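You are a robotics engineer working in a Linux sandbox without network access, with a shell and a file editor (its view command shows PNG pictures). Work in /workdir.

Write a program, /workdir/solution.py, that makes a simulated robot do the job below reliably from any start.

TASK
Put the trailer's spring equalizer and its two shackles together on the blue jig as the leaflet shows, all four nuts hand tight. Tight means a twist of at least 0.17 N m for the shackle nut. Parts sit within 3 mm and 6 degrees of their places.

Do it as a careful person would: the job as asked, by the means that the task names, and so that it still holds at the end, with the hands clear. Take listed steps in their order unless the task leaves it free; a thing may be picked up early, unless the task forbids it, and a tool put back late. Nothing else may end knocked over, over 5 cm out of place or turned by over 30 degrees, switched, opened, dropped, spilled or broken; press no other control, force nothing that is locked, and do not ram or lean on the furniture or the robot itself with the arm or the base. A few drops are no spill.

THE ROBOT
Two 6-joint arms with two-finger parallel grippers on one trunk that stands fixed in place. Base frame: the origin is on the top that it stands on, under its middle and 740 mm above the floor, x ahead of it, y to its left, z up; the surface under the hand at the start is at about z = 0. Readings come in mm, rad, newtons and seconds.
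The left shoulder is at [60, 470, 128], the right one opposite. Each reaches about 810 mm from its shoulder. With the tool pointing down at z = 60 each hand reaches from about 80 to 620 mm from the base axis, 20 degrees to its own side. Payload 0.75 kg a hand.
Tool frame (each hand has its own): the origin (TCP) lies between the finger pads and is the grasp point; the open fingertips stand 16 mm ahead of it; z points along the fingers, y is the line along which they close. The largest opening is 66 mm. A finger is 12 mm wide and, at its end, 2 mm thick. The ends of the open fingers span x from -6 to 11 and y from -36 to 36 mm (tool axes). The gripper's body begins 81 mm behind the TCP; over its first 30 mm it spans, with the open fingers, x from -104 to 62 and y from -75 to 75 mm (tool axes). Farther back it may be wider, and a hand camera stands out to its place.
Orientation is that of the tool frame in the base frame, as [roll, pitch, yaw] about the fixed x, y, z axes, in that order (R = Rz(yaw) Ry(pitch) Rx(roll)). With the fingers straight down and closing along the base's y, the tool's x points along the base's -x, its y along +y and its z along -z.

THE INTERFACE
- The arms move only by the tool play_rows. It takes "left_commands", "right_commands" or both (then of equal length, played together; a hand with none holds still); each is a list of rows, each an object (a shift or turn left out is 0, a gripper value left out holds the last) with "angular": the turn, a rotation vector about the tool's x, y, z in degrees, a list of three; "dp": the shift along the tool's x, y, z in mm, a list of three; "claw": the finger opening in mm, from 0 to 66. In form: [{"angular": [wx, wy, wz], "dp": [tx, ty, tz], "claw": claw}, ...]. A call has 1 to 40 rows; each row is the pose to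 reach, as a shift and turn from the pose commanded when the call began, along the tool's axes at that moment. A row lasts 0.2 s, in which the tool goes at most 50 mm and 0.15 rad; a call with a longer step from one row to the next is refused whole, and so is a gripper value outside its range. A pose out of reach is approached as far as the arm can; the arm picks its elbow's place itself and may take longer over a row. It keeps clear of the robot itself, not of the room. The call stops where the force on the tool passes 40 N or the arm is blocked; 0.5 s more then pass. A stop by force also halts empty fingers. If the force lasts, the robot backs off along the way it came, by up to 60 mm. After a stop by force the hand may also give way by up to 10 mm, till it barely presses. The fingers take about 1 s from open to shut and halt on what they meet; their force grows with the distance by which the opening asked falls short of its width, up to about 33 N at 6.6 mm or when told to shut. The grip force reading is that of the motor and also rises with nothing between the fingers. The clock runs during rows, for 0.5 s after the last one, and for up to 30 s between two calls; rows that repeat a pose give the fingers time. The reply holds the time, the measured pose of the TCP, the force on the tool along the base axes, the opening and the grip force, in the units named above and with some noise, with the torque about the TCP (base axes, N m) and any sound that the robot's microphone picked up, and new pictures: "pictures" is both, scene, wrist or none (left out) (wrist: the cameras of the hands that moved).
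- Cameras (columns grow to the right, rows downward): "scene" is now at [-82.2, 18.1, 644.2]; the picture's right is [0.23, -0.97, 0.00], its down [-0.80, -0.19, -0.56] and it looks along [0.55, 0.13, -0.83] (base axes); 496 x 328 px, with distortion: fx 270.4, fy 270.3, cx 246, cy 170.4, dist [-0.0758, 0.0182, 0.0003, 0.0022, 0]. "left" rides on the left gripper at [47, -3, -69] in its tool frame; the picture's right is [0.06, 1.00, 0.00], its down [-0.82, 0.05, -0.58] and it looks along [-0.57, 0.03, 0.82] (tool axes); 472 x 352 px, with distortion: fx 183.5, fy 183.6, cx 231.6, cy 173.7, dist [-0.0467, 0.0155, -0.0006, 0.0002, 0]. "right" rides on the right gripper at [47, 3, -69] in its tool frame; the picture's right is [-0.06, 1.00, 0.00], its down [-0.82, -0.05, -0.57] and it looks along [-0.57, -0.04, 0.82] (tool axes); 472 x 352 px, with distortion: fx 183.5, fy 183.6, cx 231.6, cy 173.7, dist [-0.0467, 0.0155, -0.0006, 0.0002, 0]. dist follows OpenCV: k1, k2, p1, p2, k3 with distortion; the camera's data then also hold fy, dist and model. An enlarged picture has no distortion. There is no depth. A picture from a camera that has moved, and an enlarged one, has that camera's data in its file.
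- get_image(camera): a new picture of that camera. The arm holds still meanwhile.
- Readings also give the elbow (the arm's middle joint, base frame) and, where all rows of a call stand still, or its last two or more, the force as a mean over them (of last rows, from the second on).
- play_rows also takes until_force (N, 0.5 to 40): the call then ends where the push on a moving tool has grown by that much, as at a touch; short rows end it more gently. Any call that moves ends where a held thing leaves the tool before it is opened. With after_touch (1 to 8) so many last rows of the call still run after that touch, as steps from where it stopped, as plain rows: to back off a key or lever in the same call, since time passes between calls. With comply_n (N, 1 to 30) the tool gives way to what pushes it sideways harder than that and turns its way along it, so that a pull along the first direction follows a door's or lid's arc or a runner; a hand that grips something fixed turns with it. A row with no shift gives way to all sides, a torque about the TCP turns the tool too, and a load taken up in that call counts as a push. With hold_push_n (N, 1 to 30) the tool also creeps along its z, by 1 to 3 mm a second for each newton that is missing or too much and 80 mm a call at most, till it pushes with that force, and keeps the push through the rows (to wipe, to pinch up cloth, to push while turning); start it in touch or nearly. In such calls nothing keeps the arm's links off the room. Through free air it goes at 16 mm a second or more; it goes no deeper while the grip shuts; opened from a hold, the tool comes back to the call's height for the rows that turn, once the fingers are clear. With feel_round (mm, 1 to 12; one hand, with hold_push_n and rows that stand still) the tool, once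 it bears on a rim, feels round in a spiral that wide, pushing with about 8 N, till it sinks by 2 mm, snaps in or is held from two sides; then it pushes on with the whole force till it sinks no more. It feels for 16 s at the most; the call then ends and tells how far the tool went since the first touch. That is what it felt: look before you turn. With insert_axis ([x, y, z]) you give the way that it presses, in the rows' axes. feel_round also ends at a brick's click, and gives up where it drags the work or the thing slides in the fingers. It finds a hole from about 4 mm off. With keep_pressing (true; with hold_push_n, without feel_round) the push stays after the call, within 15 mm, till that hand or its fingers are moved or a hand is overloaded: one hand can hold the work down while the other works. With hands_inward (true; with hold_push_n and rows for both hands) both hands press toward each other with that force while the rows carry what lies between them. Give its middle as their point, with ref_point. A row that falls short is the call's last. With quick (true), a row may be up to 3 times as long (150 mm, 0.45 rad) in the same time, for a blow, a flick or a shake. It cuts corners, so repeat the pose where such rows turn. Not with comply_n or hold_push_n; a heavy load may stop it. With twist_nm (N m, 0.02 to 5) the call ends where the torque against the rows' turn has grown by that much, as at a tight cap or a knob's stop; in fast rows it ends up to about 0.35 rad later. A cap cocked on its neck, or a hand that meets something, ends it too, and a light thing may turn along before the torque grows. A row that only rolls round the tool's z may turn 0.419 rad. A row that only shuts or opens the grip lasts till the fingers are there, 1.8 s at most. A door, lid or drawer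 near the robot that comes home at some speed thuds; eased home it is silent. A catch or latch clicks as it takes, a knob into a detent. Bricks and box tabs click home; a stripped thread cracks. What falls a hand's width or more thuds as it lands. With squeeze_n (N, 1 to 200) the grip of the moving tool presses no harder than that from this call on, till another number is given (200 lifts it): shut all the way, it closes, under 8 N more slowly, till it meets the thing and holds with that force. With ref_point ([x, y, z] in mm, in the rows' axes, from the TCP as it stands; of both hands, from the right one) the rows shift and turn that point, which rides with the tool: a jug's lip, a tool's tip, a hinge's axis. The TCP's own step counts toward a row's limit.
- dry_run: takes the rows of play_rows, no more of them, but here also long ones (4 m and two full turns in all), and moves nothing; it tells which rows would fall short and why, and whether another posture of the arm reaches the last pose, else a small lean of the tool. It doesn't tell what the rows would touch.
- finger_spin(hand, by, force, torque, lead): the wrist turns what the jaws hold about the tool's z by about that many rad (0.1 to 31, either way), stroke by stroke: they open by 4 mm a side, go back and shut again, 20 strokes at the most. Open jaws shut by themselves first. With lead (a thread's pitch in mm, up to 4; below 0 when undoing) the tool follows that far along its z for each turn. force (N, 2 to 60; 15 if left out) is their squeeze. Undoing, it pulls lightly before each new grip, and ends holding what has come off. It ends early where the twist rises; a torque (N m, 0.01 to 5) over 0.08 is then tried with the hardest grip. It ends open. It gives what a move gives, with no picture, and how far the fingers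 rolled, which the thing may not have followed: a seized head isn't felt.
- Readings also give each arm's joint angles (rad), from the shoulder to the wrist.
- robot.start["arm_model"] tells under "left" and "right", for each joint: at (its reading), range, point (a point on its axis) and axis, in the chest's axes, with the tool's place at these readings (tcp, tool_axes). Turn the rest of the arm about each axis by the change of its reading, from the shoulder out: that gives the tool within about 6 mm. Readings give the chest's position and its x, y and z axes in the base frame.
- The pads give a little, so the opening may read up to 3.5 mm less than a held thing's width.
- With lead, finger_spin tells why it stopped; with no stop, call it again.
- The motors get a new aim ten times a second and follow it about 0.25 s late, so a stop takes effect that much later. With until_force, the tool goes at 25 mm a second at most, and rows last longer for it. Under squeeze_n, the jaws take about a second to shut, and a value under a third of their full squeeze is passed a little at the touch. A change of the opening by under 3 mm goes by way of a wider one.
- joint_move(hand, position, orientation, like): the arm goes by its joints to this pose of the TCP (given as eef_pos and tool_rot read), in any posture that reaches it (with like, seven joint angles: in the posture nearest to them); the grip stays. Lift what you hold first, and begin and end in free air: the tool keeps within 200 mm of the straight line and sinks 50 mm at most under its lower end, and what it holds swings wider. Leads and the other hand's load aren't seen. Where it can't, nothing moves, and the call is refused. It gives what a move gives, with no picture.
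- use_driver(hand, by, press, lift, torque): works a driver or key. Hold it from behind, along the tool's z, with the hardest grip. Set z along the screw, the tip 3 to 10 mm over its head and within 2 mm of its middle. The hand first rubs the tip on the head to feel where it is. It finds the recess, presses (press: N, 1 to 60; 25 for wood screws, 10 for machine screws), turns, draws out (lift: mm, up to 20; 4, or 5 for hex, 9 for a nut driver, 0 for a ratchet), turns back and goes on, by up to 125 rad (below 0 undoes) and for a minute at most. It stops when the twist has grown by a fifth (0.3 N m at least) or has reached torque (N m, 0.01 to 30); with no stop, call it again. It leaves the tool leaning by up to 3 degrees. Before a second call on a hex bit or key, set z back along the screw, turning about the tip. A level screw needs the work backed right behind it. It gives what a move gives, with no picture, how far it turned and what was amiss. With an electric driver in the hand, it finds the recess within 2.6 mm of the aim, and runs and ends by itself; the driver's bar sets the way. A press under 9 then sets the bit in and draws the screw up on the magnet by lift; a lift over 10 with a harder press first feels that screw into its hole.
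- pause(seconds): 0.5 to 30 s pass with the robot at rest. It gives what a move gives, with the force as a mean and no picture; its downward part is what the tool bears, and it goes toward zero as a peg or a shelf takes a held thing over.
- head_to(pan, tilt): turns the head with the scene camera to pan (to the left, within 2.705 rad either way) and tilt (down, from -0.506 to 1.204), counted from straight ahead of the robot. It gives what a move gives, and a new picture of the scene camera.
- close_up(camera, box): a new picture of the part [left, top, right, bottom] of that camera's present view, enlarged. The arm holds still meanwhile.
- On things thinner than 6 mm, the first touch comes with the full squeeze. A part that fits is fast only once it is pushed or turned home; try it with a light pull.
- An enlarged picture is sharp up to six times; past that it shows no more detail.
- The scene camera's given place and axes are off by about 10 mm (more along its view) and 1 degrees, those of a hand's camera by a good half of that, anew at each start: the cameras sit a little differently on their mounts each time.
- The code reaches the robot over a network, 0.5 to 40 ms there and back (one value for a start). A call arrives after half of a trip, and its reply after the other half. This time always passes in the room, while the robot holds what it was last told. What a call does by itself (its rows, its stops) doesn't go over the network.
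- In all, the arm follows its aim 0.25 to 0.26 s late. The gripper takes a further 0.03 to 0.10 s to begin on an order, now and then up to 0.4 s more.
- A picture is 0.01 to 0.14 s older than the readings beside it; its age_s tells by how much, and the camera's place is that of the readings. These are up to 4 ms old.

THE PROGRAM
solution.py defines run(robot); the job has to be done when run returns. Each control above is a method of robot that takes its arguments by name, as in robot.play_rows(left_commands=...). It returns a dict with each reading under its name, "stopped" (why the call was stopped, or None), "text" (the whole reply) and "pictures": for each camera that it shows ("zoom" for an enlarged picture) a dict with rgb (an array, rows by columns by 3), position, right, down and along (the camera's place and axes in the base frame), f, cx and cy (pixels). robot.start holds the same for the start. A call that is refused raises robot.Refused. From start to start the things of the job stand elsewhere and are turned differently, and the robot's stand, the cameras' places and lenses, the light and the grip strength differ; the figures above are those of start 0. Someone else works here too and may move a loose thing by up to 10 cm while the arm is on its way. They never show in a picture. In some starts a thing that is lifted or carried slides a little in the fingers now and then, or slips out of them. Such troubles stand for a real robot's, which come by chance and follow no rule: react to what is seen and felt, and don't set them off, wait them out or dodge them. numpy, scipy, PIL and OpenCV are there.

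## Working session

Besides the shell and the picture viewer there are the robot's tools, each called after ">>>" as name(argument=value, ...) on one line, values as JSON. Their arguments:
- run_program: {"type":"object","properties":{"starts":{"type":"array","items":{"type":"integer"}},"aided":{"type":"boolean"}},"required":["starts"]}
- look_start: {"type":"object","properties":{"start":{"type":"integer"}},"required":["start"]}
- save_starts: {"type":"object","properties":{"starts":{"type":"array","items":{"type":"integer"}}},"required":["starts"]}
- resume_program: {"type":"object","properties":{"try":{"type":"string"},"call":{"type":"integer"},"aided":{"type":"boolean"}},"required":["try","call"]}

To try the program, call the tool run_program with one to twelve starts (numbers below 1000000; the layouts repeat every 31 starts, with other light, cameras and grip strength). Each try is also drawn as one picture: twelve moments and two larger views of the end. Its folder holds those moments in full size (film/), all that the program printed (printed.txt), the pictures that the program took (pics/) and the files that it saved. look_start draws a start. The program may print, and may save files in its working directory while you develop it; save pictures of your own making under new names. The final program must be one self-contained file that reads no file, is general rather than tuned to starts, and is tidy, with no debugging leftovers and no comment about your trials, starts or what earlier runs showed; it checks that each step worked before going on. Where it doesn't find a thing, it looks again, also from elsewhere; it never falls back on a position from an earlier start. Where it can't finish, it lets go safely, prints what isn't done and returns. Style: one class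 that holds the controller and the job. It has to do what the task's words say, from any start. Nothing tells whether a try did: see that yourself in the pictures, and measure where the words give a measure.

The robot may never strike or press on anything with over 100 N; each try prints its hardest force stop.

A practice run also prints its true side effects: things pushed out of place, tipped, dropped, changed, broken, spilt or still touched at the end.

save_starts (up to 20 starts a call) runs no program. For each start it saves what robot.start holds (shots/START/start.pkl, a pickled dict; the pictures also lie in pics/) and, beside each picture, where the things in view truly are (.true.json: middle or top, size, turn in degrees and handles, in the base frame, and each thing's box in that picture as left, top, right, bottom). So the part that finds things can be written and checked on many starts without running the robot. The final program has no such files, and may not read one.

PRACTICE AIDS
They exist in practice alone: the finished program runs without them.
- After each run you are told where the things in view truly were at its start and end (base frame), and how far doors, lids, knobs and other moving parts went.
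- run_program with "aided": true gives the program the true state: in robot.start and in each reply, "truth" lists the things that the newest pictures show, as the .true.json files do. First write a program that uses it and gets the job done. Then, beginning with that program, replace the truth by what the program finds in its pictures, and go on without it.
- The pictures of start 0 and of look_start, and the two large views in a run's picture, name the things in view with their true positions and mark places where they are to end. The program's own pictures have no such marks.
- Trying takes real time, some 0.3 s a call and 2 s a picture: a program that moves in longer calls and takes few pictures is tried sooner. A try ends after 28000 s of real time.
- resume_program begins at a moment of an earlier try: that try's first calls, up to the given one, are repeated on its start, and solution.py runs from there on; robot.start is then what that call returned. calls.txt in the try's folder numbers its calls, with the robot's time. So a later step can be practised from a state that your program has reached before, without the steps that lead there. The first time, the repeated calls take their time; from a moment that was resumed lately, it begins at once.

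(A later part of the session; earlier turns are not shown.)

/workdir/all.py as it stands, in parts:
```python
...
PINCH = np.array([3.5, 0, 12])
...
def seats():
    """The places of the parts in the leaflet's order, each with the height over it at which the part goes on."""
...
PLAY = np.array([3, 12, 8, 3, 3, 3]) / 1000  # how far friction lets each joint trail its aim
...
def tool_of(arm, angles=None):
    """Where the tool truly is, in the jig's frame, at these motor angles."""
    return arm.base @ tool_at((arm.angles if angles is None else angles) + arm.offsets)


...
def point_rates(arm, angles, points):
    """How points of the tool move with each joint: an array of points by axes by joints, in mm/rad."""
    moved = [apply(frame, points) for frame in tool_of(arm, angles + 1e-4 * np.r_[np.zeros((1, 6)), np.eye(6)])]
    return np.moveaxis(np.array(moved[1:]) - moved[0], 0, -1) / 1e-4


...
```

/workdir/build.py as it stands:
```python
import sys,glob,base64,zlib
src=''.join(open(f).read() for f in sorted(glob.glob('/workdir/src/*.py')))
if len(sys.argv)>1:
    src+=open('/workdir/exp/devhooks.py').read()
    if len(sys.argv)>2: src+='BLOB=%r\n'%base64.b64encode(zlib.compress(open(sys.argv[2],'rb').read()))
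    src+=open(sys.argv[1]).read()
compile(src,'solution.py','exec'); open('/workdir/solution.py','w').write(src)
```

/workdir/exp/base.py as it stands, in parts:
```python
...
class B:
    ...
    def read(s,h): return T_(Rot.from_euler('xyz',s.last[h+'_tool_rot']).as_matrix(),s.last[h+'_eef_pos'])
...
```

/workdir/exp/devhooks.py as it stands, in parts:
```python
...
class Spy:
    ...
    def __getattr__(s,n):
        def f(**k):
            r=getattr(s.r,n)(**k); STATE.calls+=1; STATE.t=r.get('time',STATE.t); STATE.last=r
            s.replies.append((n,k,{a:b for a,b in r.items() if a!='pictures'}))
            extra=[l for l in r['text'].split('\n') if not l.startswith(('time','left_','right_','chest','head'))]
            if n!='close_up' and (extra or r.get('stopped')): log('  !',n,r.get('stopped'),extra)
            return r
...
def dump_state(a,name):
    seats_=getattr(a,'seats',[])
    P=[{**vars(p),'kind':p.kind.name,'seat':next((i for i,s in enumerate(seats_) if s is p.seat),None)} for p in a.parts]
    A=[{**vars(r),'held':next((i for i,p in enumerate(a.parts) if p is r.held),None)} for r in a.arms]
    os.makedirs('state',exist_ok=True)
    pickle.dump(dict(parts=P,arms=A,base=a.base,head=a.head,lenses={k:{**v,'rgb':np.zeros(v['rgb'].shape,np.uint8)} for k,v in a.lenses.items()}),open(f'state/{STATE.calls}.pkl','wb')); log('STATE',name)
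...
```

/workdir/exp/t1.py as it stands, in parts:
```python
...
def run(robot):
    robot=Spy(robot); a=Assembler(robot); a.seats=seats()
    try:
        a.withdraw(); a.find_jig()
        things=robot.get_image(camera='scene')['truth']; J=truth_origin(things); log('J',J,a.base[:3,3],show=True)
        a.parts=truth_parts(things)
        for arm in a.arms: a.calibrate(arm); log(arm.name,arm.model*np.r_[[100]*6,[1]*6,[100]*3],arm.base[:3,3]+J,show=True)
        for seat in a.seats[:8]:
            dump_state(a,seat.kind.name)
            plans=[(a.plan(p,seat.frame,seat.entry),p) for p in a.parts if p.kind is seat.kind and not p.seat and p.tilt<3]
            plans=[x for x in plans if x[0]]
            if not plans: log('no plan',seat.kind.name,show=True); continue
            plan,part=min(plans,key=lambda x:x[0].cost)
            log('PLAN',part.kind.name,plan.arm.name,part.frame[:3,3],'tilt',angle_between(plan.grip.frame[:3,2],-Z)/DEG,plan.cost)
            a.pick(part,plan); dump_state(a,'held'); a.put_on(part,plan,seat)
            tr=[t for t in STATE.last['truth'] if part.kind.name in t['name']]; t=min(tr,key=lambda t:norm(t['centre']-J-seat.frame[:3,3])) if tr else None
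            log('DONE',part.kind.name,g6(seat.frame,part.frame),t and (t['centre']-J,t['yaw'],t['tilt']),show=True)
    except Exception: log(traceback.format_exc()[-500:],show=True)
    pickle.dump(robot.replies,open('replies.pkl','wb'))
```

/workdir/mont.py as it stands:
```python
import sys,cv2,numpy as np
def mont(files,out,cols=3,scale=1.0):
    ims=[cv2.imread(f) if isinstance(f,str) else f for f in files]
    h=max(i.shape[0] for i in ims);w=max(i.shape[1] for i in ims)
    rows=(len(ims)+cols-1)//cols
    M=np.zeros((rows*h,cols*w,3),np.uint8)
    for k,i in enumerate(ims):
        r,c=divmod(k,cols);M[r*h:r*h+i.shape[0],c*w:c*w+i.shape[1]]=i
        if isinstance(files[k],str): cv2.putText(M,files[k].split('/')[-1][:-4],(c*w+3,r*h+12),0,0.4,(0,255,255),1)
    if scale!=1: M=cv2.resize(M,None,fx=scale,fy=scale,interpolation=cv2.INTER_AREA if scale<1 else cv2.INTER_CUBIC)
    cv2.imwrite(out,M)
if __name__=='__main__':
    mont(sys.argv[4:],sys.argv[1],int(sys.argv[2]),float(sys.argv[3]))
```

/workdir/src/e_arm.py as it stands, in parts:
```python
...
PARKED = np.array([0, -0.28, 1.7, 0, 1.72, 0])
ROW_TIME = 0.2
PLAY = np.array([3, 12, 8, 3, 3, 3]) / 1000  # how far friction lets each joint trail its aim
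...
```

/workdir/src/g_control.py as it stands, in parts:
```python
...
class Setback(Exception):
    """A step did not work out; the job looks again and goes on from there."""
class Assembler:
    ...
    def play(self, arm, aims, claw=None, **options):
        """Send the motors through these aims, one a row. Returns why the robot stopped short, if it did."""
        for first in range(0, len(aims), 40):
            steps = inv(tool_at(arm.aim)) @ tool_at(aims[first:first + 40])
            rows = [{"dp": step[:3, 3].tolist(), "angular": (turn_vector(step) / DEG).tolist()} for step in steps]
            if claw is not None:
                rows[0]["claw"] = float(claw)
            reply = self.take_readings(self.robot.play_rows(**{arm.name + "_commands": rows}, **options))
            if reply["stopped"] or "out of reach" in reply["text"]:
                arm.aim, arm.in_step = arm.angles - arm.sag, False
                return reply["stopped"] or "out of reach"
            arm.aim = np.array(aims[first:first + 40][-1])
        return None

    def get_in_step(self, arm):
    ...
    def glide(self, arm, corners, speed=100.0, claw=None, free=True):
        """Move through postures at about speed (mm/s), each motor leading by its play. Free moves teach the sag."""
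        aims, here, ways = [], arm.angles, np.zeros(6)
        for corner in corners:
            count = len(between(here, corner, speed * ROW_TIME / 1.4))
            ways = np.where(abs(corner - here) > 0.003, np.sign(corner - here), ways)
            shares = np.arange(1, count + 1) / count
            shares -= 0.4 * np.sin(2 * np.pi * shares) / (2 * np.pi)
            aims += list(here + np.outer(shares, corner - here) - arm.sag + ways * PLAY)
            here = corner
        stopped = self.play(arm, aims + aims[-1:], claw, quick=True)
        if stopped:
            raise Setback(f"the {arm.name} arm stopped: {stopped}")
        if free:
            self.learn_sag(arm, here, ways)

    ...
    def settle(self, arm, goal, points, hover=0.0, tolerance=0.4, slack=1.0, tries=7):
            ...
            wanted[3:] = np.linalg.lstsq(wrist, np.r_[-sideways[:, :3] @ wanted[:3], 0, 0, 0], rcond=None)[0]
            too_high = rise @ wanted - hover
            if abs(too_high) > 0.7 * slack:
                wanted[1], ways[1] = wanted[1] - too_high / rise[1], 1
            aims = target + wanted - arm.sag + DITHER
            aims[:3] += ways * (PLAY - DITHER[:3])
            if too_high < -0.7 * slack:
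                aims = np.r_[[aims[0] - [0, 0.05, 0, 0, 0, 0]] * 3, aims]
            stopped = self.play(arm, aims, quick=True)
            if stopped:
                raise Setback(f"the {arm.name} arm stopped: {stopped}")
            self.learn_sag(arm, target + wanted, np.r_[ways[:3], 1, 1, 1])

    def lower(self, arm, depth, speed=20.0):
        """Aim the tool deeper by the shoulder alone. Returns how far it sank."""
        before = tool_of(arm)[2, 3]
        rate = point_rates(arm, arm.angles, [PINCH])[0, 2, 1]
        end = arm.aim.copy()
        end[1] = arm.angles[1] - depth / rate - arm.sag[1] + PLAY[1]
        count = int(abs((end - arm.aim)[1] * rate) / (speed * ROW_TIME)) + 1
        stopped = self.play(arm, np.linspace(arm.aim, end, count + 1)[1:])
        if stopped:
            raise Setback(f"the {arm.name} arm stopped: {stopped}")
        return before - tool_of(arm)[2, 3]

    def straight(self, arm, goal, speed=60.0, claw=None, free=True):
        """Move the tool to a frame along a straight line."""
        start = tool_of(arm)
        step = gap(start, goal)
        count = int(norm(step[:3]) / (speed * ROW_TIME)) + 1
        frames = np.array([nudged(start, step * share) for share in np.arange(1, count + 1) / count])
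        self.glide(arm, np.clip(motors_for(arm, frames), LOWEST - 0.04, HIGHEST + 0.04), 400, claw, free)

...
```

```bash
cd /workdir; cat runs/010_start7/log.txt | cut -c1-190; python3 mont.py pics/a.png 3 1 $(ls runs/010_start7/fit/*.png | tail -4) runs/010_start7/fit/000.png runs/010_start7/fit/003.png
```

```text
   1    6.8   ! play_rows None ["left joints allow a turn about the tool's z of: [2.967, -2.967]"]
   3   12.8   ! play_rows None ["right joints allow a turn about the tool's z of: [2.967, -2.967]"]
   7   14.7 fit#0 find_jig<run 0.74 1848 [-5.5 -0.4 10.9 -0.5  0.9  0.1] cpu 0.29
   8   14.7   ! get_image None ['taken']
   8   14.7 J [ 405.0   15.0    0.0] [-377.5   -7.0    0.0]
   9   20.1     ! play_rows None ["left joints allow a turn about the tool's z of: [2.967, -2.967]"]
   9   20.1  travel calls 1 ->  l [-18.7  31.5 163.5] w 50.00 F [-4.4  8.9 -1.4] sag [-2 18  2  1  2 -2]
  11   20.1  fit#1 sight_fingers<calibrate 0.91 257 [ 5.4 -6.7  3.0 -0.2  0.3  1.5] cpu 0.04
  11   20.1  fit#2 calibrate<w 0.82 710 [29.3 -1.9  2.7 -1.3 -1.4  0.5] cpu 0.06
  12   23.5     ! play_rows None ["left joints allow a turn about the tool's z of: [4.887, -1.222]"]
  12   23.5  travel calls 1 ->  l [-84.2  45.9 162.1] w 50.00 F [  6.9 -14.5   1.6] sag [-1 18 10  3  0 -2]
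  13   23.5  fit#3 calibrate<w 0.74 936 [-0.2  1.9 -1.4 -0.5  0.6 -0.2] cpu 0.06
  14   26.5     ! play_rows None ["left joints allow a turn about the tool's z of: [4.887, -1.222]"]
  14   26.5  travel calls 1 ->  l [-16.8  39.2 176.6] w 50.00 F [-9.3  9.5 -4.5] sag [-1 18  5  1  0 -2]
  15   26.5  fit#4 calibrate<w 0.81 780 [ 1.8 -0.4  0.6 -0.5  0.1 -0.2] cpu 0.07
  16   30.8     ! play_rows None ["left joints allow a turn about the tool's z of: [2.094, -4.014]"]
  16   30.8  travel calls 1 ->  l [-18.2 151.4 167.2] w 50.00 F [12.1 -6.8  1.6] sag [ 0 18  8  5  1 -2]
  17   30.8  fit#5 calibrate<w 0.72 974 [ 1.0  0.3  0.7 -0.1  0.3  0.1] cpu 0.08
  18   33.5     ! play_rows None ["left joints allow a turn about the tool's z of: [1.222, -4.887]"]
  18   33.5  travel calls 1 ->  l [-11.3 112.7 223.7] w 50.00 F [-9.1  7.6 -5.1] sag [ 0 17  1  5  4 -2]
  19   33.5  fit#6 calibrate<w 0.76 989 [-0.3 -0.7 -1.0 -0.1  0.2 -0.1] cpu 0.07
  20   36.2     ! play_rows None ["left joints allow a turn about the tool's z of: [1.222, -4.887]"]
  20   36.2  travel calls 1 ->  l [-50.4  49.7 133.7] w 50.00 F [ 0.9 -1.7  6.0] sag [  0  15   8   1   5   4]
  21   36.2  fit#7 calibrate<w 0.81 649 [ 0.0  0.3  0.1  0.2 -0.0  0.1] cpu 0.06
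  21   36.2 calibrate calls 13 ->  l [-50.7  49.9 133.7] w 50.00 F [ 0.9 -1.7  6.0] sag [  0  15   8   1   5   4]
  21   36.2 left [ -0.5  -0.4  -0.1  -0.3   3.7   0.1 -18.3  -6.4  -1.0  -5.3   6.7  -2.7   0.6  -0.2  -1.0] [  69.7  471.6  127.2]
  22   41.3      ! play_rows None ["left joints allow a turn about the tool's z of: [2.967, -2.967]"]
  22   41.3   travel calls 1 ->  l [-75.6 453.9 266.6] w 50.00 F [10.4 -1.1  2.8] sag [ 3 15 10 -2  2  4]
  23   46.4     ! play_rows None ["right joints allow a turn about the tool's z of: [2.967, -2.967]"]
  23   46.4  travel calls 2 ->  r [-17.8 -31.3 162.6] w 50.00 F [-4.4 -7.1 -1.2] sag [ 0 19  1 -1  1  0]
  25   46.4  fit#8 sight_fingers<calibrate 0.77 280 [-6.0 -3.3 -1.0 -0.2 -0.0  0.7] cpu 0.32
  25   46.4  fit#9 calibrate<w 0.59 822 [29.9  6.8  3.5  1.3  0.8 -1.4] cpu 0.73
  26   50.5     ! play_rows None ["right joints allow a turn about the tool's z of: [4.887, -1.222]"]
  26   50.5  travel calls 1 ->  r [-18.9 -90.0 167.9] w 50.00 F [ 10.7  11.6   2.9] sag [  0  19  12   1   0   0]
  27   50.5  fit#10 calibrate<w 0.71 1002 [-2.7  5.4 -3.1 -0.0  1.3  0.1] cpu 0.10
  28   53.6     ! play_rows None ["right joints allow a turn about the tool's z of: [4.887, -1.047]"]
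  28   53.6  travel calls 1 ->  r [-40.6 -24.9 179.5] w 50.00 F [ -9.4 -17.3  -6.9] sag [ 1 15 10 -1 -2  1]
  29   53.6  fit#11 calibrate<w 0.77 878 [ 0.3  1.6 -1.3  0.1  0.1  0.1] cpu 0.08
  30   57.9     ! play_rows None ["right joints allow a turn about the tool's z of: [2.094, -3.84]"]
  30   57.9  travel calls 1 ->  r [-127.1  -67.5  175.4] w 50.00 F [  4.0  13.8   0.8] sag [ 0 15 10  0 -3  0]
  31   57.9  fit#12 calibrate<w 0.69 1088 [-2.0  4.7  3.5  0.2 -0.4  0.2] cpu 0.08
  32   60.7     ! play_rows None ["right joints allow a turn about the tool's z of: [1.222, -4.712]"]
  32   60.7  travel calls 1 ->  r [-93.9 -59.4 225.8] w 50.00 F [ -6.5 -13.1  -6.4] sag [  1  16   6   0   1   3]
  33   60.7  fit#13 calibrate<w 0.75 1039 [ 1.4  0.6 -0.2 -0.1 -0.0  0.0] cpu 0.07
  34   63.2     ! play_rows None ["right joints allow a turn about the tool's z of: [1.222, -4.712]"]
  34   63.2  travel calls 1 ->  r [-21.9 -74.1 133.3] w 50.00 F [ 0.8  0.9  5.4] sag [ 1 15  9 -2  1  2]
  35   63.2  fit#14 calibrate<w 0.84 728 [-0.0  0.1  0.1 -0.1  0.1 -0.0] cpu 0.06
  35   63.2 calibrate calls 14 ->  r [-21.5 -74.3 134.0] w 50.00 F [ 0.8  0.9  5.4] sag [ 1 15  9 -2  1  2]
  35   63.2 right [ -0.3  -0.2   0.1   0.9   1.0  -3.0 -26.0  -7.4  -0.4   5.4   3.2   0.6  -0.1   0.7  -0.1] [  61.0 -469.5  127.8]
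  35   63.2 STATE link
  35   63.2 PLAN link left [-23.0 374.0   9.5] tilt 0.00 0.88
  36   68.0     ! play_rows None ["right joints allow a turn about the tool's z of: [2.967, -2.967]"]
  36   68.0  travel calls 1 ->  r [ -79.0 -483.8  267.5] w 50.00 F [ 11.0   0.3   5.5] sag [ 0 15  8 -1  1  1]
  37   70.5    ! play_rows None ["left joints allow a turn about the tool's z of: [3.84, -2.269]"]
  37   70.5 travel calls 2 ->  l [-29.7 409.1 126.2] w 65.90 F [ 1.2  2.2  5.9] sag [-2 10 10  2  1  2]
  38   70.5 fit#15 measure<pick 0.72 404 [-1.6 -2.1 -0.2 -0.2  0.1  0.4] cpu 0.05
  39   72.1   ! play_rows None ["left joints allow a turn about the tool's z of: [3.84, -2.094]"]
  39   72.1 settle calls 0 -> 1.00 l [-40.0 399.5 104.3] w 35.90 F [ 0.5  0.5  6.0] sag [-2 11  8 -1  1  2]
  40   73.4    ! play_rows None ["left joints allow a turn about the tool's z of: [3.84, -2.094]"]
  40   73.4 straight calls 1 ->  l [-39.2 399.4  72.3] w 35.90 F [ 1.0 -1.5  6.1] sag [-2 14  4 -1  1  2]
  41   74.9    ! play_rows None ["left joints allow a turn about the tool's z of: [3.84, -2.094]"]
  41   74.9 settle calls 1 -> 0.36 l [-40.4 400.8  70.4] w 35.90 F [-3.4  0.5 -3.7] sag [-2 14  6  0  0  1]
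  42   76.0   ! play_rows None ["left joints allow a turn about the tool's z of: [3.84, -2.094]"]
  43   76.8    ! play_rows None ["left joints allow a turn about the tool's z of: [3.84, -2.094]"]
  43   76.8 grip calls 1 ->  l [-40.4 401.1  70.6] w 13.70 F [-1.7  0.9  0.3] sag [-2 14  6  0  0  1]
  44   78.9   ! play_rows None ["left joints allow a turn about the tool's z of: [3.84, -2.094]"]
  45   78.9 fit#16 measure_held<pick 0.54 441 [ 0.7  0.1 -0.9  0.1 -0.0 -0.4] cpu 0.17
  45   78.9 STATE held
  46   87.8    ! play_rows None ["left joints allow a turn about the tool's z of: [2.269, -3.665]"]
  47   88.9    ! play_rows None ["left joints allow a turn about the tool's z of: [2.269, -3.665]"]
  47   88.9 travel calls 2 ->  l [  8.7  49.2  93.5] w 13.70 F [ 17.6 -20.2  -1.5] sag [-2 14 17  0 -3  1]
  48   88.9 fit#17 measure_held<sight_seat 0.73 442 [-0.0  0.0  0.0 -0.1 -0.0  0.0] cpu 0.06
  49   88.9 fit#18 sight_seat<put_on 0.70 302 [ 0.1 -0.0 -1.0 -0.0 -0.2  0.1] cpu 0.06
  50   93.4   ! play_rows None ["left joints allow a turn about the tool's z of: [2.269, -3.665]"]
  51   94.9    ! play_rows None ["left joints allow a turn about the tool's z of: [2.269, -3.665]"]
  52   97.0    ! play_rows None ["left joints allow a turn about the tool's z of: [2.269, -3.665]"]
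  53   98.5    ! play_rows None ["left joints allow a turn about the tool's z of: [2.269, -3.665]"]
  54  100.2    ! play_rows None ["left joints allow a turn about the tool's z of: [2.269, -3.665]"]
  55  101.7    ! play_rows None ["left joints allow a turn about the tool's z of: [2.269, -3.665]"]
  55  101.7 settle calls 5 -> 0.06 l [ 10.0  72.4  89.6] w 13.70 F [ 1.5 -0.3 -3.0] sag [ 0 25 13  3 -5  2]
  56  103.0    ! play_rows None ["left joints allow a turn about the tool's z of: [2.269, -3.665]"]
  56  103.0 lower calls 1 -> 7.09 l [  9.2  72.8  82.5] w 13.70 F [-6.1  7.0 -2.4] sag [ 0 25 13  3 -5  2]
  56  103.0 Traceback (most recent call last):
  File "solution.py", line 1115, in run
    a.pick(part,plan); dump_state(a,'held'); a.put_on(part,plan,seat)
                                             ~~~~~~~~^^^^^^^^^^^^^^^^
  File "solution.py", line 1031, in put_on
    raise Setback(f"a {part.kind.name} does not go on")
<run_path>.Setback: a link does not go on
```

View /workdir/pics/a.png

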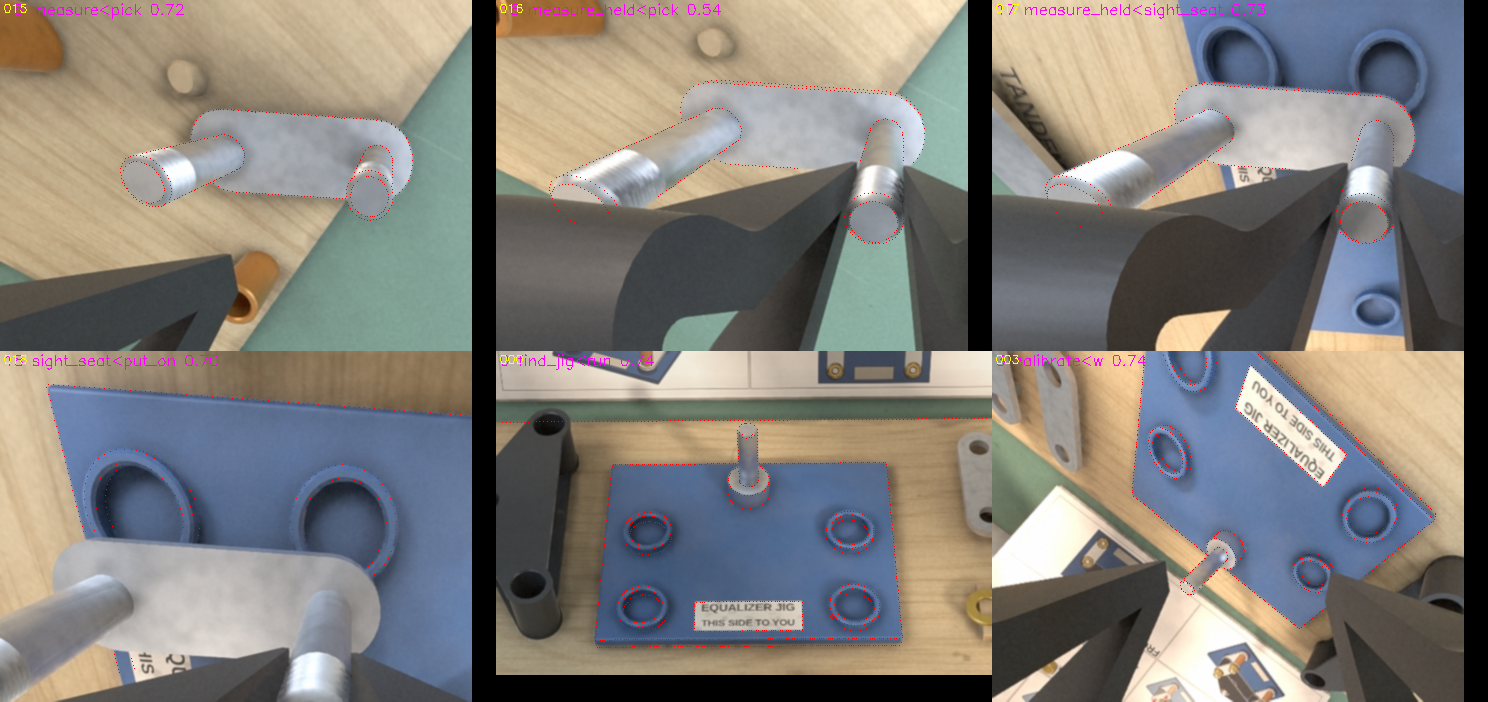

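```bash
cd /workdir; python3 - <<'E'
s=open('src/g_control.py').read()
old=s[s.index('    def lower('):s.index('    def straight(')]
new='''    def lower(self, arm, depth, push=6.0):
        """Lower the tool by the shoulder alone till it is that much deeper or presses with about push (N)."""
        floor = tool_of(arm)[2, 3] - depth
        lever = -point_rates(arm, arm.angles, [PINCH])[0, 2, 1]
        strain = push * lever / SHOULDER_STIFFNESS
        for extra in (0, 0.3, 0.6, 1.0):
            left = (tool_of(arm)[2, 3] - floor) / lever
            if left * lever < 0.8:
                break
            end = arm.aim.copy()
            end[1] = max(end[1], arm.angles[1] - arm.sag[1] + PLAY[1] + min(left + extra * strain, max(left, strain)))
            self.play(arm, np.linspace(arm.aim, end, 2 + int((end - arm.aim)[1] * lever / 4))[1:])

'''
s=s.replace(old,new)
s=s.replace('''        """Send the motors through these aims, one a row. Returns why the robot stopped short, if it did."""''','''        """Send the motors through these aims, one a row."""''')
s=s.replace('''                return reply["stopped"] or "out of reach"
            arm.aim = np.array(aims[first:first + 40][-1])
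        return None
''','''                raise Setback(f"the {arm.name} arm stopped: {reply['stopped'] or 'out of reach'}")
            arm.aim = np.array(aims[first:first + 40][-1])
''')
s=s.replace('''        stopped = self.play(arm, aims + aims[-1:], claw, quick=True)
        if stopped:
            raise Setback(f"the {arm.name} arm stopped: {stopped}")
''','''        self.play(arm, aims + aims[-1:], claw, quick=True)
''').replace('''            stopped = self.play(arm, aims, quick=True)
            if stopped:
                raise Setback(f"the {arm.name} arm stopped: {stopped}")
''','''            self.play(arm, aims, quick=True)
''')
open('src/g_control.py','w').write(s)
s=open('exp/devhooks.py').read()
s=s.replace("('time','left_','right_','chest','head')","('time','left_','right_','chest','head','left joints','right joints')")
open('exp/devhooks.py','w').write(s)
s=open('exp/t1.py').read()
s=s.replace("a.seats[:8]","a.seats[:14]").replace("    except Exception","        dump_state(a,'end')\n    except Exception")
open('exp/t1.py','w').write(s)
E
python3 build.py exp/t1.py
```

```text
(no output)
```

>>> run_program(starts=[7,4], aided=true)

```text
start 7: the program ran to its end; ended at 98 s after 53 calls; force stops 0; side effects: eq link0 is still touched; picture: runs/011_start7/film.png
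truly, at the start (base frame, mm): black equalizer middle [421.0, 182.0, 31.0], turned 1.0 degrees; two bolt shackle link middle [382.0, 389.0, 51.0], turned 36.0 degrees; shackle strap middle [460.0, -160.0, 22.0], turned -90.0 degrees; two bolt shackle link middle [216.0, 38.0, 51.0], turned 20.0 degrees; shackle strap middle [460.0, -225.0, 22.0], turned -90.0 degrees; bronze bushing middle [419.0, 279.0, 31.0], turned -140.0 degrees; bronze bushing middle [148.0, 271.0, 22.0], turned -14.0 degrees; bronze bushing middle [449.0, 399.0, 31.0], turned -79.0 degrees; bronze bushing middle [77.0, 102.0, 22.0], turned -86.0 degrees; bronze bushing middle [303.0, 309.0, 31.0], turned 11.0 degrees; shackle washer middle [350.0, -150.0, 19.0], turned -90.0 degrees; shackle washer middle [350.0, -205.0, 19.0], turned -90.0 degrees; shackle washer middle [350.0, -260.0, 19.0], turned -90.0 degrees; shackle washer middle [350.0, -315.0, 19.0], turned -90.0 degrees; shackle nut middle [172.0, -121.0, 6.0], turned 170.0 degrees; shackle nut middle [142.0, -202.0, 6.0], turned 7.0 degrees
truly, at the end (base frame, mm): black equalizer middle [421.0, 182.0, 31.0], turned 1.0 degrees; two bolt shackle link middle [382.0, 88.0, 72.0], turned -90.0 degrees; shackle strap middle [460.0, -160.0, 22.0], turned -90.0 degrees; two bolt shackle link middle [216.0, 38.0, 51.0], turned 20.0 degrees; shackle strap middle [460.0, -225.0, 22.0], turned -90.0 degrees; bronze bushing middle [419.0, 279.0, 31.0], turned -140.0 degrees; bronze bushing middle [148.0, 271.0, 22.0], turned -14.0 degrees; bronze bushing middle [449.0, 399.0, 31.0], turned -79.0 degrees; bronze bushing middle [77.0, 102.0, 22.0], turned -86.0 degrees; bronze bushing middle [303.0, 309.0, 31.0], turned 11.0 degrees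; shackle washer middle [350.0, -150.0, 19.0], turned -90.0 degrees; shackle washer middle [350.0, -205.0, 19.0], turned -90.0 degrees; shackle washer middle [350.0, -260.0, 19.0], turned -90.0 degrees; shackle washer middle [350.0, -315.0, 19.0], turned -90.0 degrees; shackle nut middle [172.0, -121.0, 6.0], turned 170.0 degrees; shackle nut middle [142.0, -202.0, 6.0], turned 7.0 degrees
   8   14.7 J [ 405.0   15.0    0.0] [-377.6   -6.9    0.0]
  21   36.1 left [ -0.5  -0.3  -0.1  -0.4   3.8   0.2 -18.4  -6.5  -1.1  -5.3   6.7  -2.7   0.6  -0.2  -1.0] [  69.6  471.5  127.1]
  35   63.1 right [ -0.1   0.0  -0.2   0.8   1.1  -2.7 -25.8  -8.3  -0.3   5.3   3.1   0.6  -0.1   0.8  -0.1] [  61.1 -470.3  127.9]
  53   98.3                      ~~~~~~~~^^^^^^^^^^^^^^^^
  File "solution.py", line 1019, in put_on
    self.lower(arm, self.height_over(arm, goal) - seat.entry + 5)
    ~~~~~~~~~~^^^^^^^^^^^^^^^^^^^^^^^^^^^^^^^^^^^^^^^^^^^^^^^^^^^
  File "solution.py", line 1070, in w
    try: r=_f(self,*a,**k)
           ~~^^^^^^^^^^^^^
  File "solution.py", line 763, in lower
    strain = push * lever / SHOULDER_STIFFNESS
                            ^^^^^^^^^^^^^^^^^^
NameError: name 'SHOULDER_STIFFNESS' is not defined

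start 4: the program ran to its end; ended at 98 s after 54 calls; force stops 0; side effects: eq link0 is still touched; picture: runs/011_start4/film.png
truly, at the start (base frame, mm): black equalizer middle [385.0, 220.0, 31.0], turned -90.0 degrees; two bolt shackle link middle [158.0, 79.0, 51.0], turned 101.0 degrees; shackle strap middle [360.0, -210.0, 22.0], turned -90.0 degrees; two bolt shackle link middle [193.0, 164.0, 51.0], turned -118.0 degrees; shackle strap middle [360.0, -275.0, 22.0], turned -90.0 degrees; bronze bushing middle [362.0, 103.0, 31.0], turned -145.0 degrees; bronze bushing middle [-6.0, 73.0, 22.0], turned -93.0 degrees; bronze bushing middle [111.0, 300.0, 31.0], turned -122.0 degrees; bronze bushing middle [68.0, 231.0, 22.0], turned -143.0 degrees; bronze bushing middle [198.0, 318.0, 31.0], turned -54.0 degrees; shackle washer middle [250.0, -200.0, 19.0], turned -90.0 degrees; shackle washer middle [250.0, -255.0, 19.0], turned -90.0 degrees; shackle washer middle [250.0, -310.0, 19.0], turned -90.0 degrees; shackle washer middle [250.0, -365.0, 19.0], turned -90.0 degrees; shackle nut middle [111.0, -109.0, 15.0], turned 130.0 degrees; shackle nut middle [172.0, -373.0, 15.0], turned 108.0 degrees
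truly, at the end (base frame, mm): black equalizer middle [385.0, 220.0, 31.0], turned -90.0 degrees; two bolt shackle link middle [282.0, 38.0, 73.0], turned 90.0 degrees; shackle strap middle [360.0, -210.0, 22.0], turned -90.0 degrees; two bolt shackle link middle [193.0, 164.0, 51.0], turned -118.0 degrees; shackle strap middle [360.0, -275.0, 22.0], turned -90.0 degrees; bronze bushing middle [362.0, 103.0, 31.0], turned -145.0 degrees; bronze bushing middle [-6.0, 73.0, 22.0], turned -93.0 degrees; bronze bushing middle [111.0, 300.0, 31.0], turned -122.0 degrees; bronze bushing middle [68.0, 231.0, 22.0], turned -143.0 degrees; bronze bushing middle [198.0, 318.0, 31.0], turned -54.0 degrees; shackle washer middle [250.0, -200.0, 19.0], turned -90.0 degrees; shackle washer middle [250.0, -255.0, 19.0], turned -90.0 degrees; shackle washer middle [250.0, -310.0, 19.0], turned -90.0 degrees; shackle washer middle [250.0, -365.0, 19.0], turned -90.0 degrees; shackle nut middle [111.0, -109.0, 15.0], turned 130.0 degrees; shackle nut middle [172.0, -373.0, 15.0], turned 108.0 degrees
   8   15.2 J [305.0 -35.0   0.0] [-305.6   38.2    0.0]
  21   37.1 left [-1.5  0.0  0.6  4.7  0.4 -0.5  4.1 -8.7 -0.3  3.2  1.7  0.1 -1.2  0.2  0.3] [  59.2  465.0  127.9]
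  35   63.2 right [ -2.9   0.0   0.4   1.3  -3.2  -4.5 -14.6  -1.4  -0.6  -4.6   3.4  -1.7   0.5  -0.2   0.6] [  49.2 -467.6  127.6]
  54   98.3                      ~~~~~~~~^^^^^^^^^^^^^^^^
  File "solution.py", line 1019, in put_on
    self.lower(arm, self.height_over(arm, goal) - seat.entry + 5)
    ~~~~~~~~~~^^^^^^^^^^^^^^^^^^^^^^^^^^^^^^^^^^^^^^^^^^^^^^^^^^^
  File "solution.py", line 1070, in w
    try: r=_f(self,*a,**k)
           ~~^^^^^^^^^^^^^
  File "solution.py", line 763, in lower
    strain = push * lever / SHOULDER_STIFFNESS
                            ^^^^^^^^^^^^^^^^^^
NameError: name 'SHOULDER_STIFFNESS' is not defined
```

```bash
cd /workdir; sed -i 's/^ROW_TIME = 0.2/ROW_TIME = 0.2\nSHOULDER_STIFFNESS = 265e3  # N mm per rad/' src/e_arm.py
cat > build.py <<'E'
import sys,glob,base64,zlib,dis,builtins,re
src=''.join(open(f).read() for f in sorted(glob.glob('/workdir/src/*.py')))
if len(sys.argv)>1:
    src+=open('/workdir/exp/devhooks.py').read()
    if len(sys.argv)>2: src+='BLOB=%r\n'%base64.b64encode(zlib.compress(open(sys.argv[2],'rb').read()))
    src+=open(sys.argv[1]).read()
code=compile(src,'solution.py','exec')
def walk(c):
    yield c
    for k in c.co_consts:
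        if hasattr(k,'co_code'): yield from walk(k)
defined={i.argval for i in dis.get_instructions(code) if i.opname in('STORE_NAME','STORE_GLOBAL')}|set(dir(builtins))
used={i.argval for c in walk(code) for i in dis.get_instructions(c) if i.opname in('LOAD_GLOBAL',)}
if used-defined: print('UNDEFINED',used-defined)
attrs=set(re.findall(r'self\.(\w+)\(',src))-set(re.findall(r'    def (\w+)',src))
if attrs: print('NO METHOD',attrs)
open('/workdir/solution.py','w').write(src)
E
python3 build.py exp/t1.py
```

```text
(no output)
```

>>> run_program(starts=[7], aided=true)

```text
start 7: the program ran to its end; ended at 420 s after 236 calls; force stops 0; side effects: eq rocker is still touched; picture: runs/012_start7/film.png
truly, at the start (base frame, mm): black equalizer middle [421.0, 182.0, 31.0], turned 1.0 degrees; two bolt shackle link middle [382.0, 389.0, 51.0], turned 36.0 degrees; shackle strap middle [460.0, -160.0, 22.0], turned -90.0 degrees; two bolt shackle link middle [216.0, 38.0, 51.0], turned 20.0 degrees; shackle strap middle [460.0, -225.0, 22.0], turned -90.0 degrees; bronze bushing middle [419.0, 279.0, 31.0], turned -140.0 degrees; bronze bushing middle [148.0, 271.0, 22.0], turned -14.0 degrees; bronze bushing middle [449.0, 399.0, 31.0], turned -79.0 degrees; bronze bushing middle [77.0, 102.0, 22.0], turned -86.0 degrees; bronze bushing middle [303.0, 309.0, 31.0], turned 11.0 degrees; shackle washer middle [350.0, -150.0, 19.0], turned -90.0 degrees; shackle washer middle [350.0, -205.0, 19.0], turned -90.0 degrees; shackle washer middle [350.0, -260.0, 19.0], turned -90.0 degrees; shackle washer middle [350.0, -315.0, 19.0], turned -90.0 degrees; shackle nut middle [172.0, -121.0, 6.0], turned 170.0 degrees; shackle nut middle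 [142.0, -202.0, 6.0], turned 7.0 degrees
truly, at the end (base frame, mm): black equalizer middle [420.0, 181.0, 31.0], turned 1.0 degrees; two bolt shackle link middle [382.0, 89.0, 61.0], turned -89.0 degrees; shackle strap middle [460.0, -160.0, 22.0], turned -90.0 degrees; two bolt shackle link middle [382.0, -57.0, 61.0], turned -90.0 degrees; shackle strap middle [460.0, -225.0, 22.0], turned -90.0 degrees; bronze bushing middle [348.0, 89.0, 56.0], turned -134.0 degrees; bronze bushing middle [455.0, 16.0, 56.0], turned 15.0 degrees; bronze bushing middle [414.0, 89.0, 56.0], turned -120.0 degrees; bronze bushing middle [415.0, -57.0, 56.0], turned -63.0 degrees; bronze bushing middle [348.0, -57.0, 56.0], turned 165.0 degrees; shackle washer middle [350.0, -150.0, 19.0], turned -90.0 degrees; shackle washer middle [350.0, -205.0, 19.0], turned -90.0 degrees; shackle washer middle [350.0, -260.0, 19.0], turned -90.0 degrees; shackle washer middle [350.0, -315.0, 19.0], turned -90.0 degrees; shackle nut middle [172.0, -121.0, 6.0], turned 170.0 degrees; shackle nut middle [142.0, -202.0, 6.0], turned 7.0 degrees
   8   14.7 J [ 405.0   15.0    0.0] [-377.5   -7.0    0.0]
  21   35.8 left [ -0.5  -0.4   0.0  -0.3   3.7   0.2 -18.1  -6.5  -1.0  -5.3   6.7  -2.8   0.6  -0.2  -1.0] [  69.9  471.4  127.2]
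  35   62.9 right [ -0.2  -0.1  -0.1   0.8   1.1  -2.9 -25.8  -7.8  -0.3   5.4   3.2   0.6  -0.0   0.8  -0.1] [  61.2 -469.9  127.9]
  59  103.5 DONE link [ 0.1 -0.1 -0.1  0.1 -0.3 -0.1] (array([-23.0,  74.0,  61.0]), -90.0, 0)
  92  163.8 DONE link [ 0.1  0.3  0.1  0.1 -0.3 -0.0] (array([-23.0, -73.0,  61.0]), -90.0, 0)
 118  212.3 DONE bushing [ 0.5 -1.8  0.7 -0.2 -0.5  0.3] (array([ 50.0,   1.0,  56.0]), 15.0, 0)
 147  263.0 DONE bushing [-0.3  0.3  0.1 -0.2 -1.3  0.0] (array([  9.0,  74.0,  56.0]), -120.0, 0)
 175  317.0 DONE bushing [-1.3  0.1 -0.2 -0.0 -0.2 -0.3] (array([ 10.0, -72.0,  56.0]), -62.0, 0)
 199  358.0 DONE bushing [-0.8  0.4 -0.4  0.1 -0.3  0.6] (array([-57.0,  74.0,  56.0]), -134.0, 0)
 227  405.0 DONE bushing [-1.2  1.5 -0.7 -0.1 -0.4  0.5] (array([-57.0, -72.0,  56.0]), 165.0, 0)
 236  419.9 Traceback (most recent call last):
  File "solution.py", line 1112, in run
    a.pick(part,plan); dump_state(a,'held'); a.put_on(part,plan,seat)
    ~~~~~~^^^^^^^^^^^
  File "solution.py", line 971, in pick
    raise Setback(f"the fingers missed a {part.kind.name}")
<run_path>.Setback: the fingers missed a equalizer
```

```bash
cd /workdir; R=runs/012_start7; awk '$1>=175' $R/log.txt | cut -c1-150; python3 mont.py pics/a.png 3 1 $(ls $R/fit/*.png | tail -9)
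```

```text
 175  317.0 fit#41 measure<put_on 0.80 111 [-0.4  0.7 -0.8 -0.1  0.1 -0.0] cpu 0.04
 175  317.0 DONE bushing [-1.3  0.1 -0.2 -0.0 -0.2 -0.3] (array([ 10.0, -72.0,  56.0]), -62.0, 0)
 175  317.0 STATE bushing
 175  317.0 PLAN bushing left [  14.0  264.0   31.0] tilt 0.00 1.81
 176  322.2 travel calls 1 ->  l [  21.0  250.8   88.0] w 65.90 F [ 2.2 -0.8  5.3] sag [ 1 13  8  1  3 -1]
 177  322.2 fit#42 measure<pick 0.86 167 [ 1.1  0.7 -0.2  0.3 -0.2  0.2] cpu 0.04
 178  323.9 settle calls 0 -> 1.12 l [  15.2  262.3   64.5] w 44.00 F [ 1.5 -1.8  6.3] sag [-1 13 10  1  0  0]
 179  325.2 straight calls 1 ->  l [  15.7  262.4   40.6] w 44.00 F [ 1.3 -2.3  5.8] sag [-1 14  4  1  2  0]
 181  328.9 settle calls 2 -> 0.69 l [  15.0  264.1   38.1] w 44.00 F [ 1.0 -0.6 -0.2] sag [-1 16  7  0  2  0]
 183  330.7 grip calls 1 ->  l [  16.0  264.1   38.0] w 20.70 F [ 0.5 -0.5 -0.1] sag [-1 16  7  0  2  0]
 185  332.6 fit#43 measure_held<pick 0.89 137 [-0.3 -0.0 -0.8  0.4 -0.1  0.1] cpu 0.03
 185  332.6 STATE held
 186  341.0 travel calls 1 ->  l [-42.8  52.0 156.8] w 20.70 F [-12.5  17.0  -7.9] sag [ 1 19  6  0 -1  4]
 187  341.0 fit#44 measure_held<sight_seat 0.87 139 [ 0.0  0.0 -0.1 -0.0  0.0  0.1] cpu 0.04
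 188  341.0 fit#45 sight_seat<put_on 0.91 221 [ 0.2  0.0  1.6  0.0  0.0  0.0] cpu 0.05
 189  341.0 fit#46 measure<sight_seat 0.78 199 [-1.2  1.6  0.3 -0.0 -0.0  0.6] cpu 0.05
 193  350.1 settle calls 3 -> 0.38 l [-56.9  73.1 136.6] w 20.70 F [ 2.8 -4.2  2.8] sag [ 1 17  6 -1  1  2]
 194  351.4 lower calls 1 ->  l [-56.8  72.8 127.3] w 20.70 F [-3.5  4.6  0.6] sag [ 1 17  6 -1  1  2]
 195  353.7 straight calls 1 ->  l [-56.6  73.4  63.9] w 20.70 F [ 2.4 -2.5  4.5] sag [ 1 17  6 -1  1  2]
 197  356.9  straight calls 1 ->  l [-56.3  73.1 118.4] w 31.80 F [-0.6  0.5 -8.1] sag [ 1 17  6 -1  1  2]
 197  356.9 release calls 2 ->  l [-56.3  73.1 118.4] w 31.80 F [-0.6  0.5 -8.1] sag [ 1 17  6 -1  1  2]
 198  358.0 straight calls 1 ->  l [-45.0  55.5 118.4] w 65.90 F [-10.7  14.5  -3.8] sag [ 1 17  6 -1  1  2]
 199  358.0 fit#47 measure<put_on 0.83 76 [-0.2  0.3 -1.1 -0.0 -0.0 -0.0] cpu 0.03
 199  358.0 DONE bushing [-0.8  0.4 -0.4  0.1 -0.3  0.6] (array([-57.0,  74.0,  56.0]), -134.0, 0)
 199  358.0 STATE bushing
 199  358.0 PLAN bushing left [-102.0  294.0   31.0] tilt 30.00 3.22
 200  362.5 travel calls 1 ->  l [-58.9 302.3  85.9] w 65.90 F [ 2.1 -0.4  5.0] sag [ 0 14  7 -1  1 -1]
 201  362.5 fit#48 measure<pick 0.84 168 [ 1.3 -0.2 -1.1  0.2  0.1  0.2] cpu 0.03
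 202  365.0 settle calls 0 -> 0.63 l [-100.9  293.4   64.5] w 44.00 F [ 1.6  0.4  4.6] sag [-4 13  5  0  2 -2]
 203  366.4 straight calls 1 ->  l [-100.0  294.9   38.0] w 44.00 F [ 2.9 -0.7  5.1] sag [-4 17  3  0  2 -1]
 204  367.9 settle calls 1 -> 0.64 l [-100.0  294.3   38.3] w 44.00 F [ 1.0 -1.0  0.1] sag [-4 17  3  1  2 -1]
 206  369.3 grip calls 1 ->  l [-99.8 294.3  38.3] w 21.10 F [-4.7  1.8  0.0] sag [-4 17  3  1  2 -1]
 208  371.4 fit#49 measure_held<pick 0.90 135 [ 0.3 -0.0  0.0  0.2 -0.2  0.1] cpu 0.03
 208  371.4 STATE held
 210  381.9 travel calls 2 ->  l [-79.6 -64.9 155.7] w 21.10 F [ 1.0 -1.4  4.7] sag [ 0 21  5 -2  1  1]
 211  381.9 fit#50 measure_held<sight_seat 0.94 132 [-0.1  0.0 -0.1 -0.0 -0.1 -0.0] cpu 0.03
 212  381.9 fit#51 sight_seat<put_on 0.88 93 [-0.9  0.1  0.9 -0.1 -0.0 -0.1] cpu 0.07
 213  381.9 fit#52 measure<sight_seat 0.83 89 [-0.1  1.0 -0.1 -0.1 -0.0  0.8] cpu 0.04
 221  396.7 settle calls 7 -> 0.80 l [-56.9 -73.2 140.4] w 21.10 F [ 1.2 -2.0  1.4] sag [ 2 19  2 -4  1 -1]
 222  398.4 lower calls 1 ->  l [-57.1 -72.9 125.1] w 21.10 F [-1.8  7.3  0.8] sag [ 2 19  2 -4  1 -1]
 223  400.7 straight calls 1 ->  l [-57.1 -72.2  63.2] w 21.10 F [ 0.9 -3.6  4.8] sag [ 2 19  2 -4  1 -1]
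 225  403.9  straight calls 1 ->  l [-57.5 -71.6 113.0] w 32.20 F [ 0.3  1.2 -5.9] sag [ 2 19  2 -4  1 -1]
 225  403.9 release calls 2 ->  l [-57.5 -71.6 113.0] w 32.20 F [ 0.3  1.2 -5.9] sag [ 2 19  2 -4  1 -1]
 226  405.0 straight calls 1 ->  l [-75.6 -66.4  91.1] w 65.90 F [  6.2 -18.9  -0.5] sag [ 2 19  2 -4  1 -1]
 227  405.0 fit#53 measure<put_on 0.84 90 [-0.2  1.1 -1.0 -0.1 -0.0  0.0] cpu 0.04
 227  405.0 DONE bushing [-1.2  1.5 -0.7 -0.1 -0.4  0.5] (array([-57.0, -72.0,  56.0]), 165.0, 0)
 227  405.0 STATE equalizer
 227  405.0 PLAN equalizer left [  16.3  147.0   31.0] tilt 15.00 4.76
 228  409.6 travel calls 1 ->  l [-10.5 156.7  85.4] w 65.90 F [ 1.6 -1.2  5.9] sag [ 1 13 10  1 -1 -4]
 229  409.6 fit#54 measure<pick 0.89 306 [ 0.4 -0.2 -0.5 -0.3 -0.1 -0.2] cpu 0.06
 230  411.6 settle calls 0 -> 1.08 l [  16.5  154.9   64.7] w 52.20 F [ 1.2 -2.6  6.1] sag [ 0 13 11  0 -4 -4]
 231  412.7 straight calls 1 ->  l [  17.4  155.3   46.3] w 52.20 F [ 3.3 -1.7  5.7] sag [ 0 17  2  1  1 -2]
 234  417.9 settle calls 3 -> 1.16 l [  17.3  155.1   45.4] w 52.20 F [ 0.5  0.1  4.4] sag [ 0  7  7  3  0  0]
 236  419.9 grip calls 1 ->  l [  18.0  155.9   45.4] w 42.90 F [ 3.5 -3.5  8.7] sag [ 0  7  7  3  0  0]
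 236  419.9 Traceback (most recent call last):
  File "solution.py", line 1112, in run
    a.pick(part,plan); dump_state(a,'held'); a.put_on(part,plan,seat)
    ~~~~~~^^^^^^^^^^^
  File "solution.py", line 971, in pick
    raise Setback(f"the fingers missed a {part.kind.name}")
<run_path>.Setback: the fingers missed a equalizer
```

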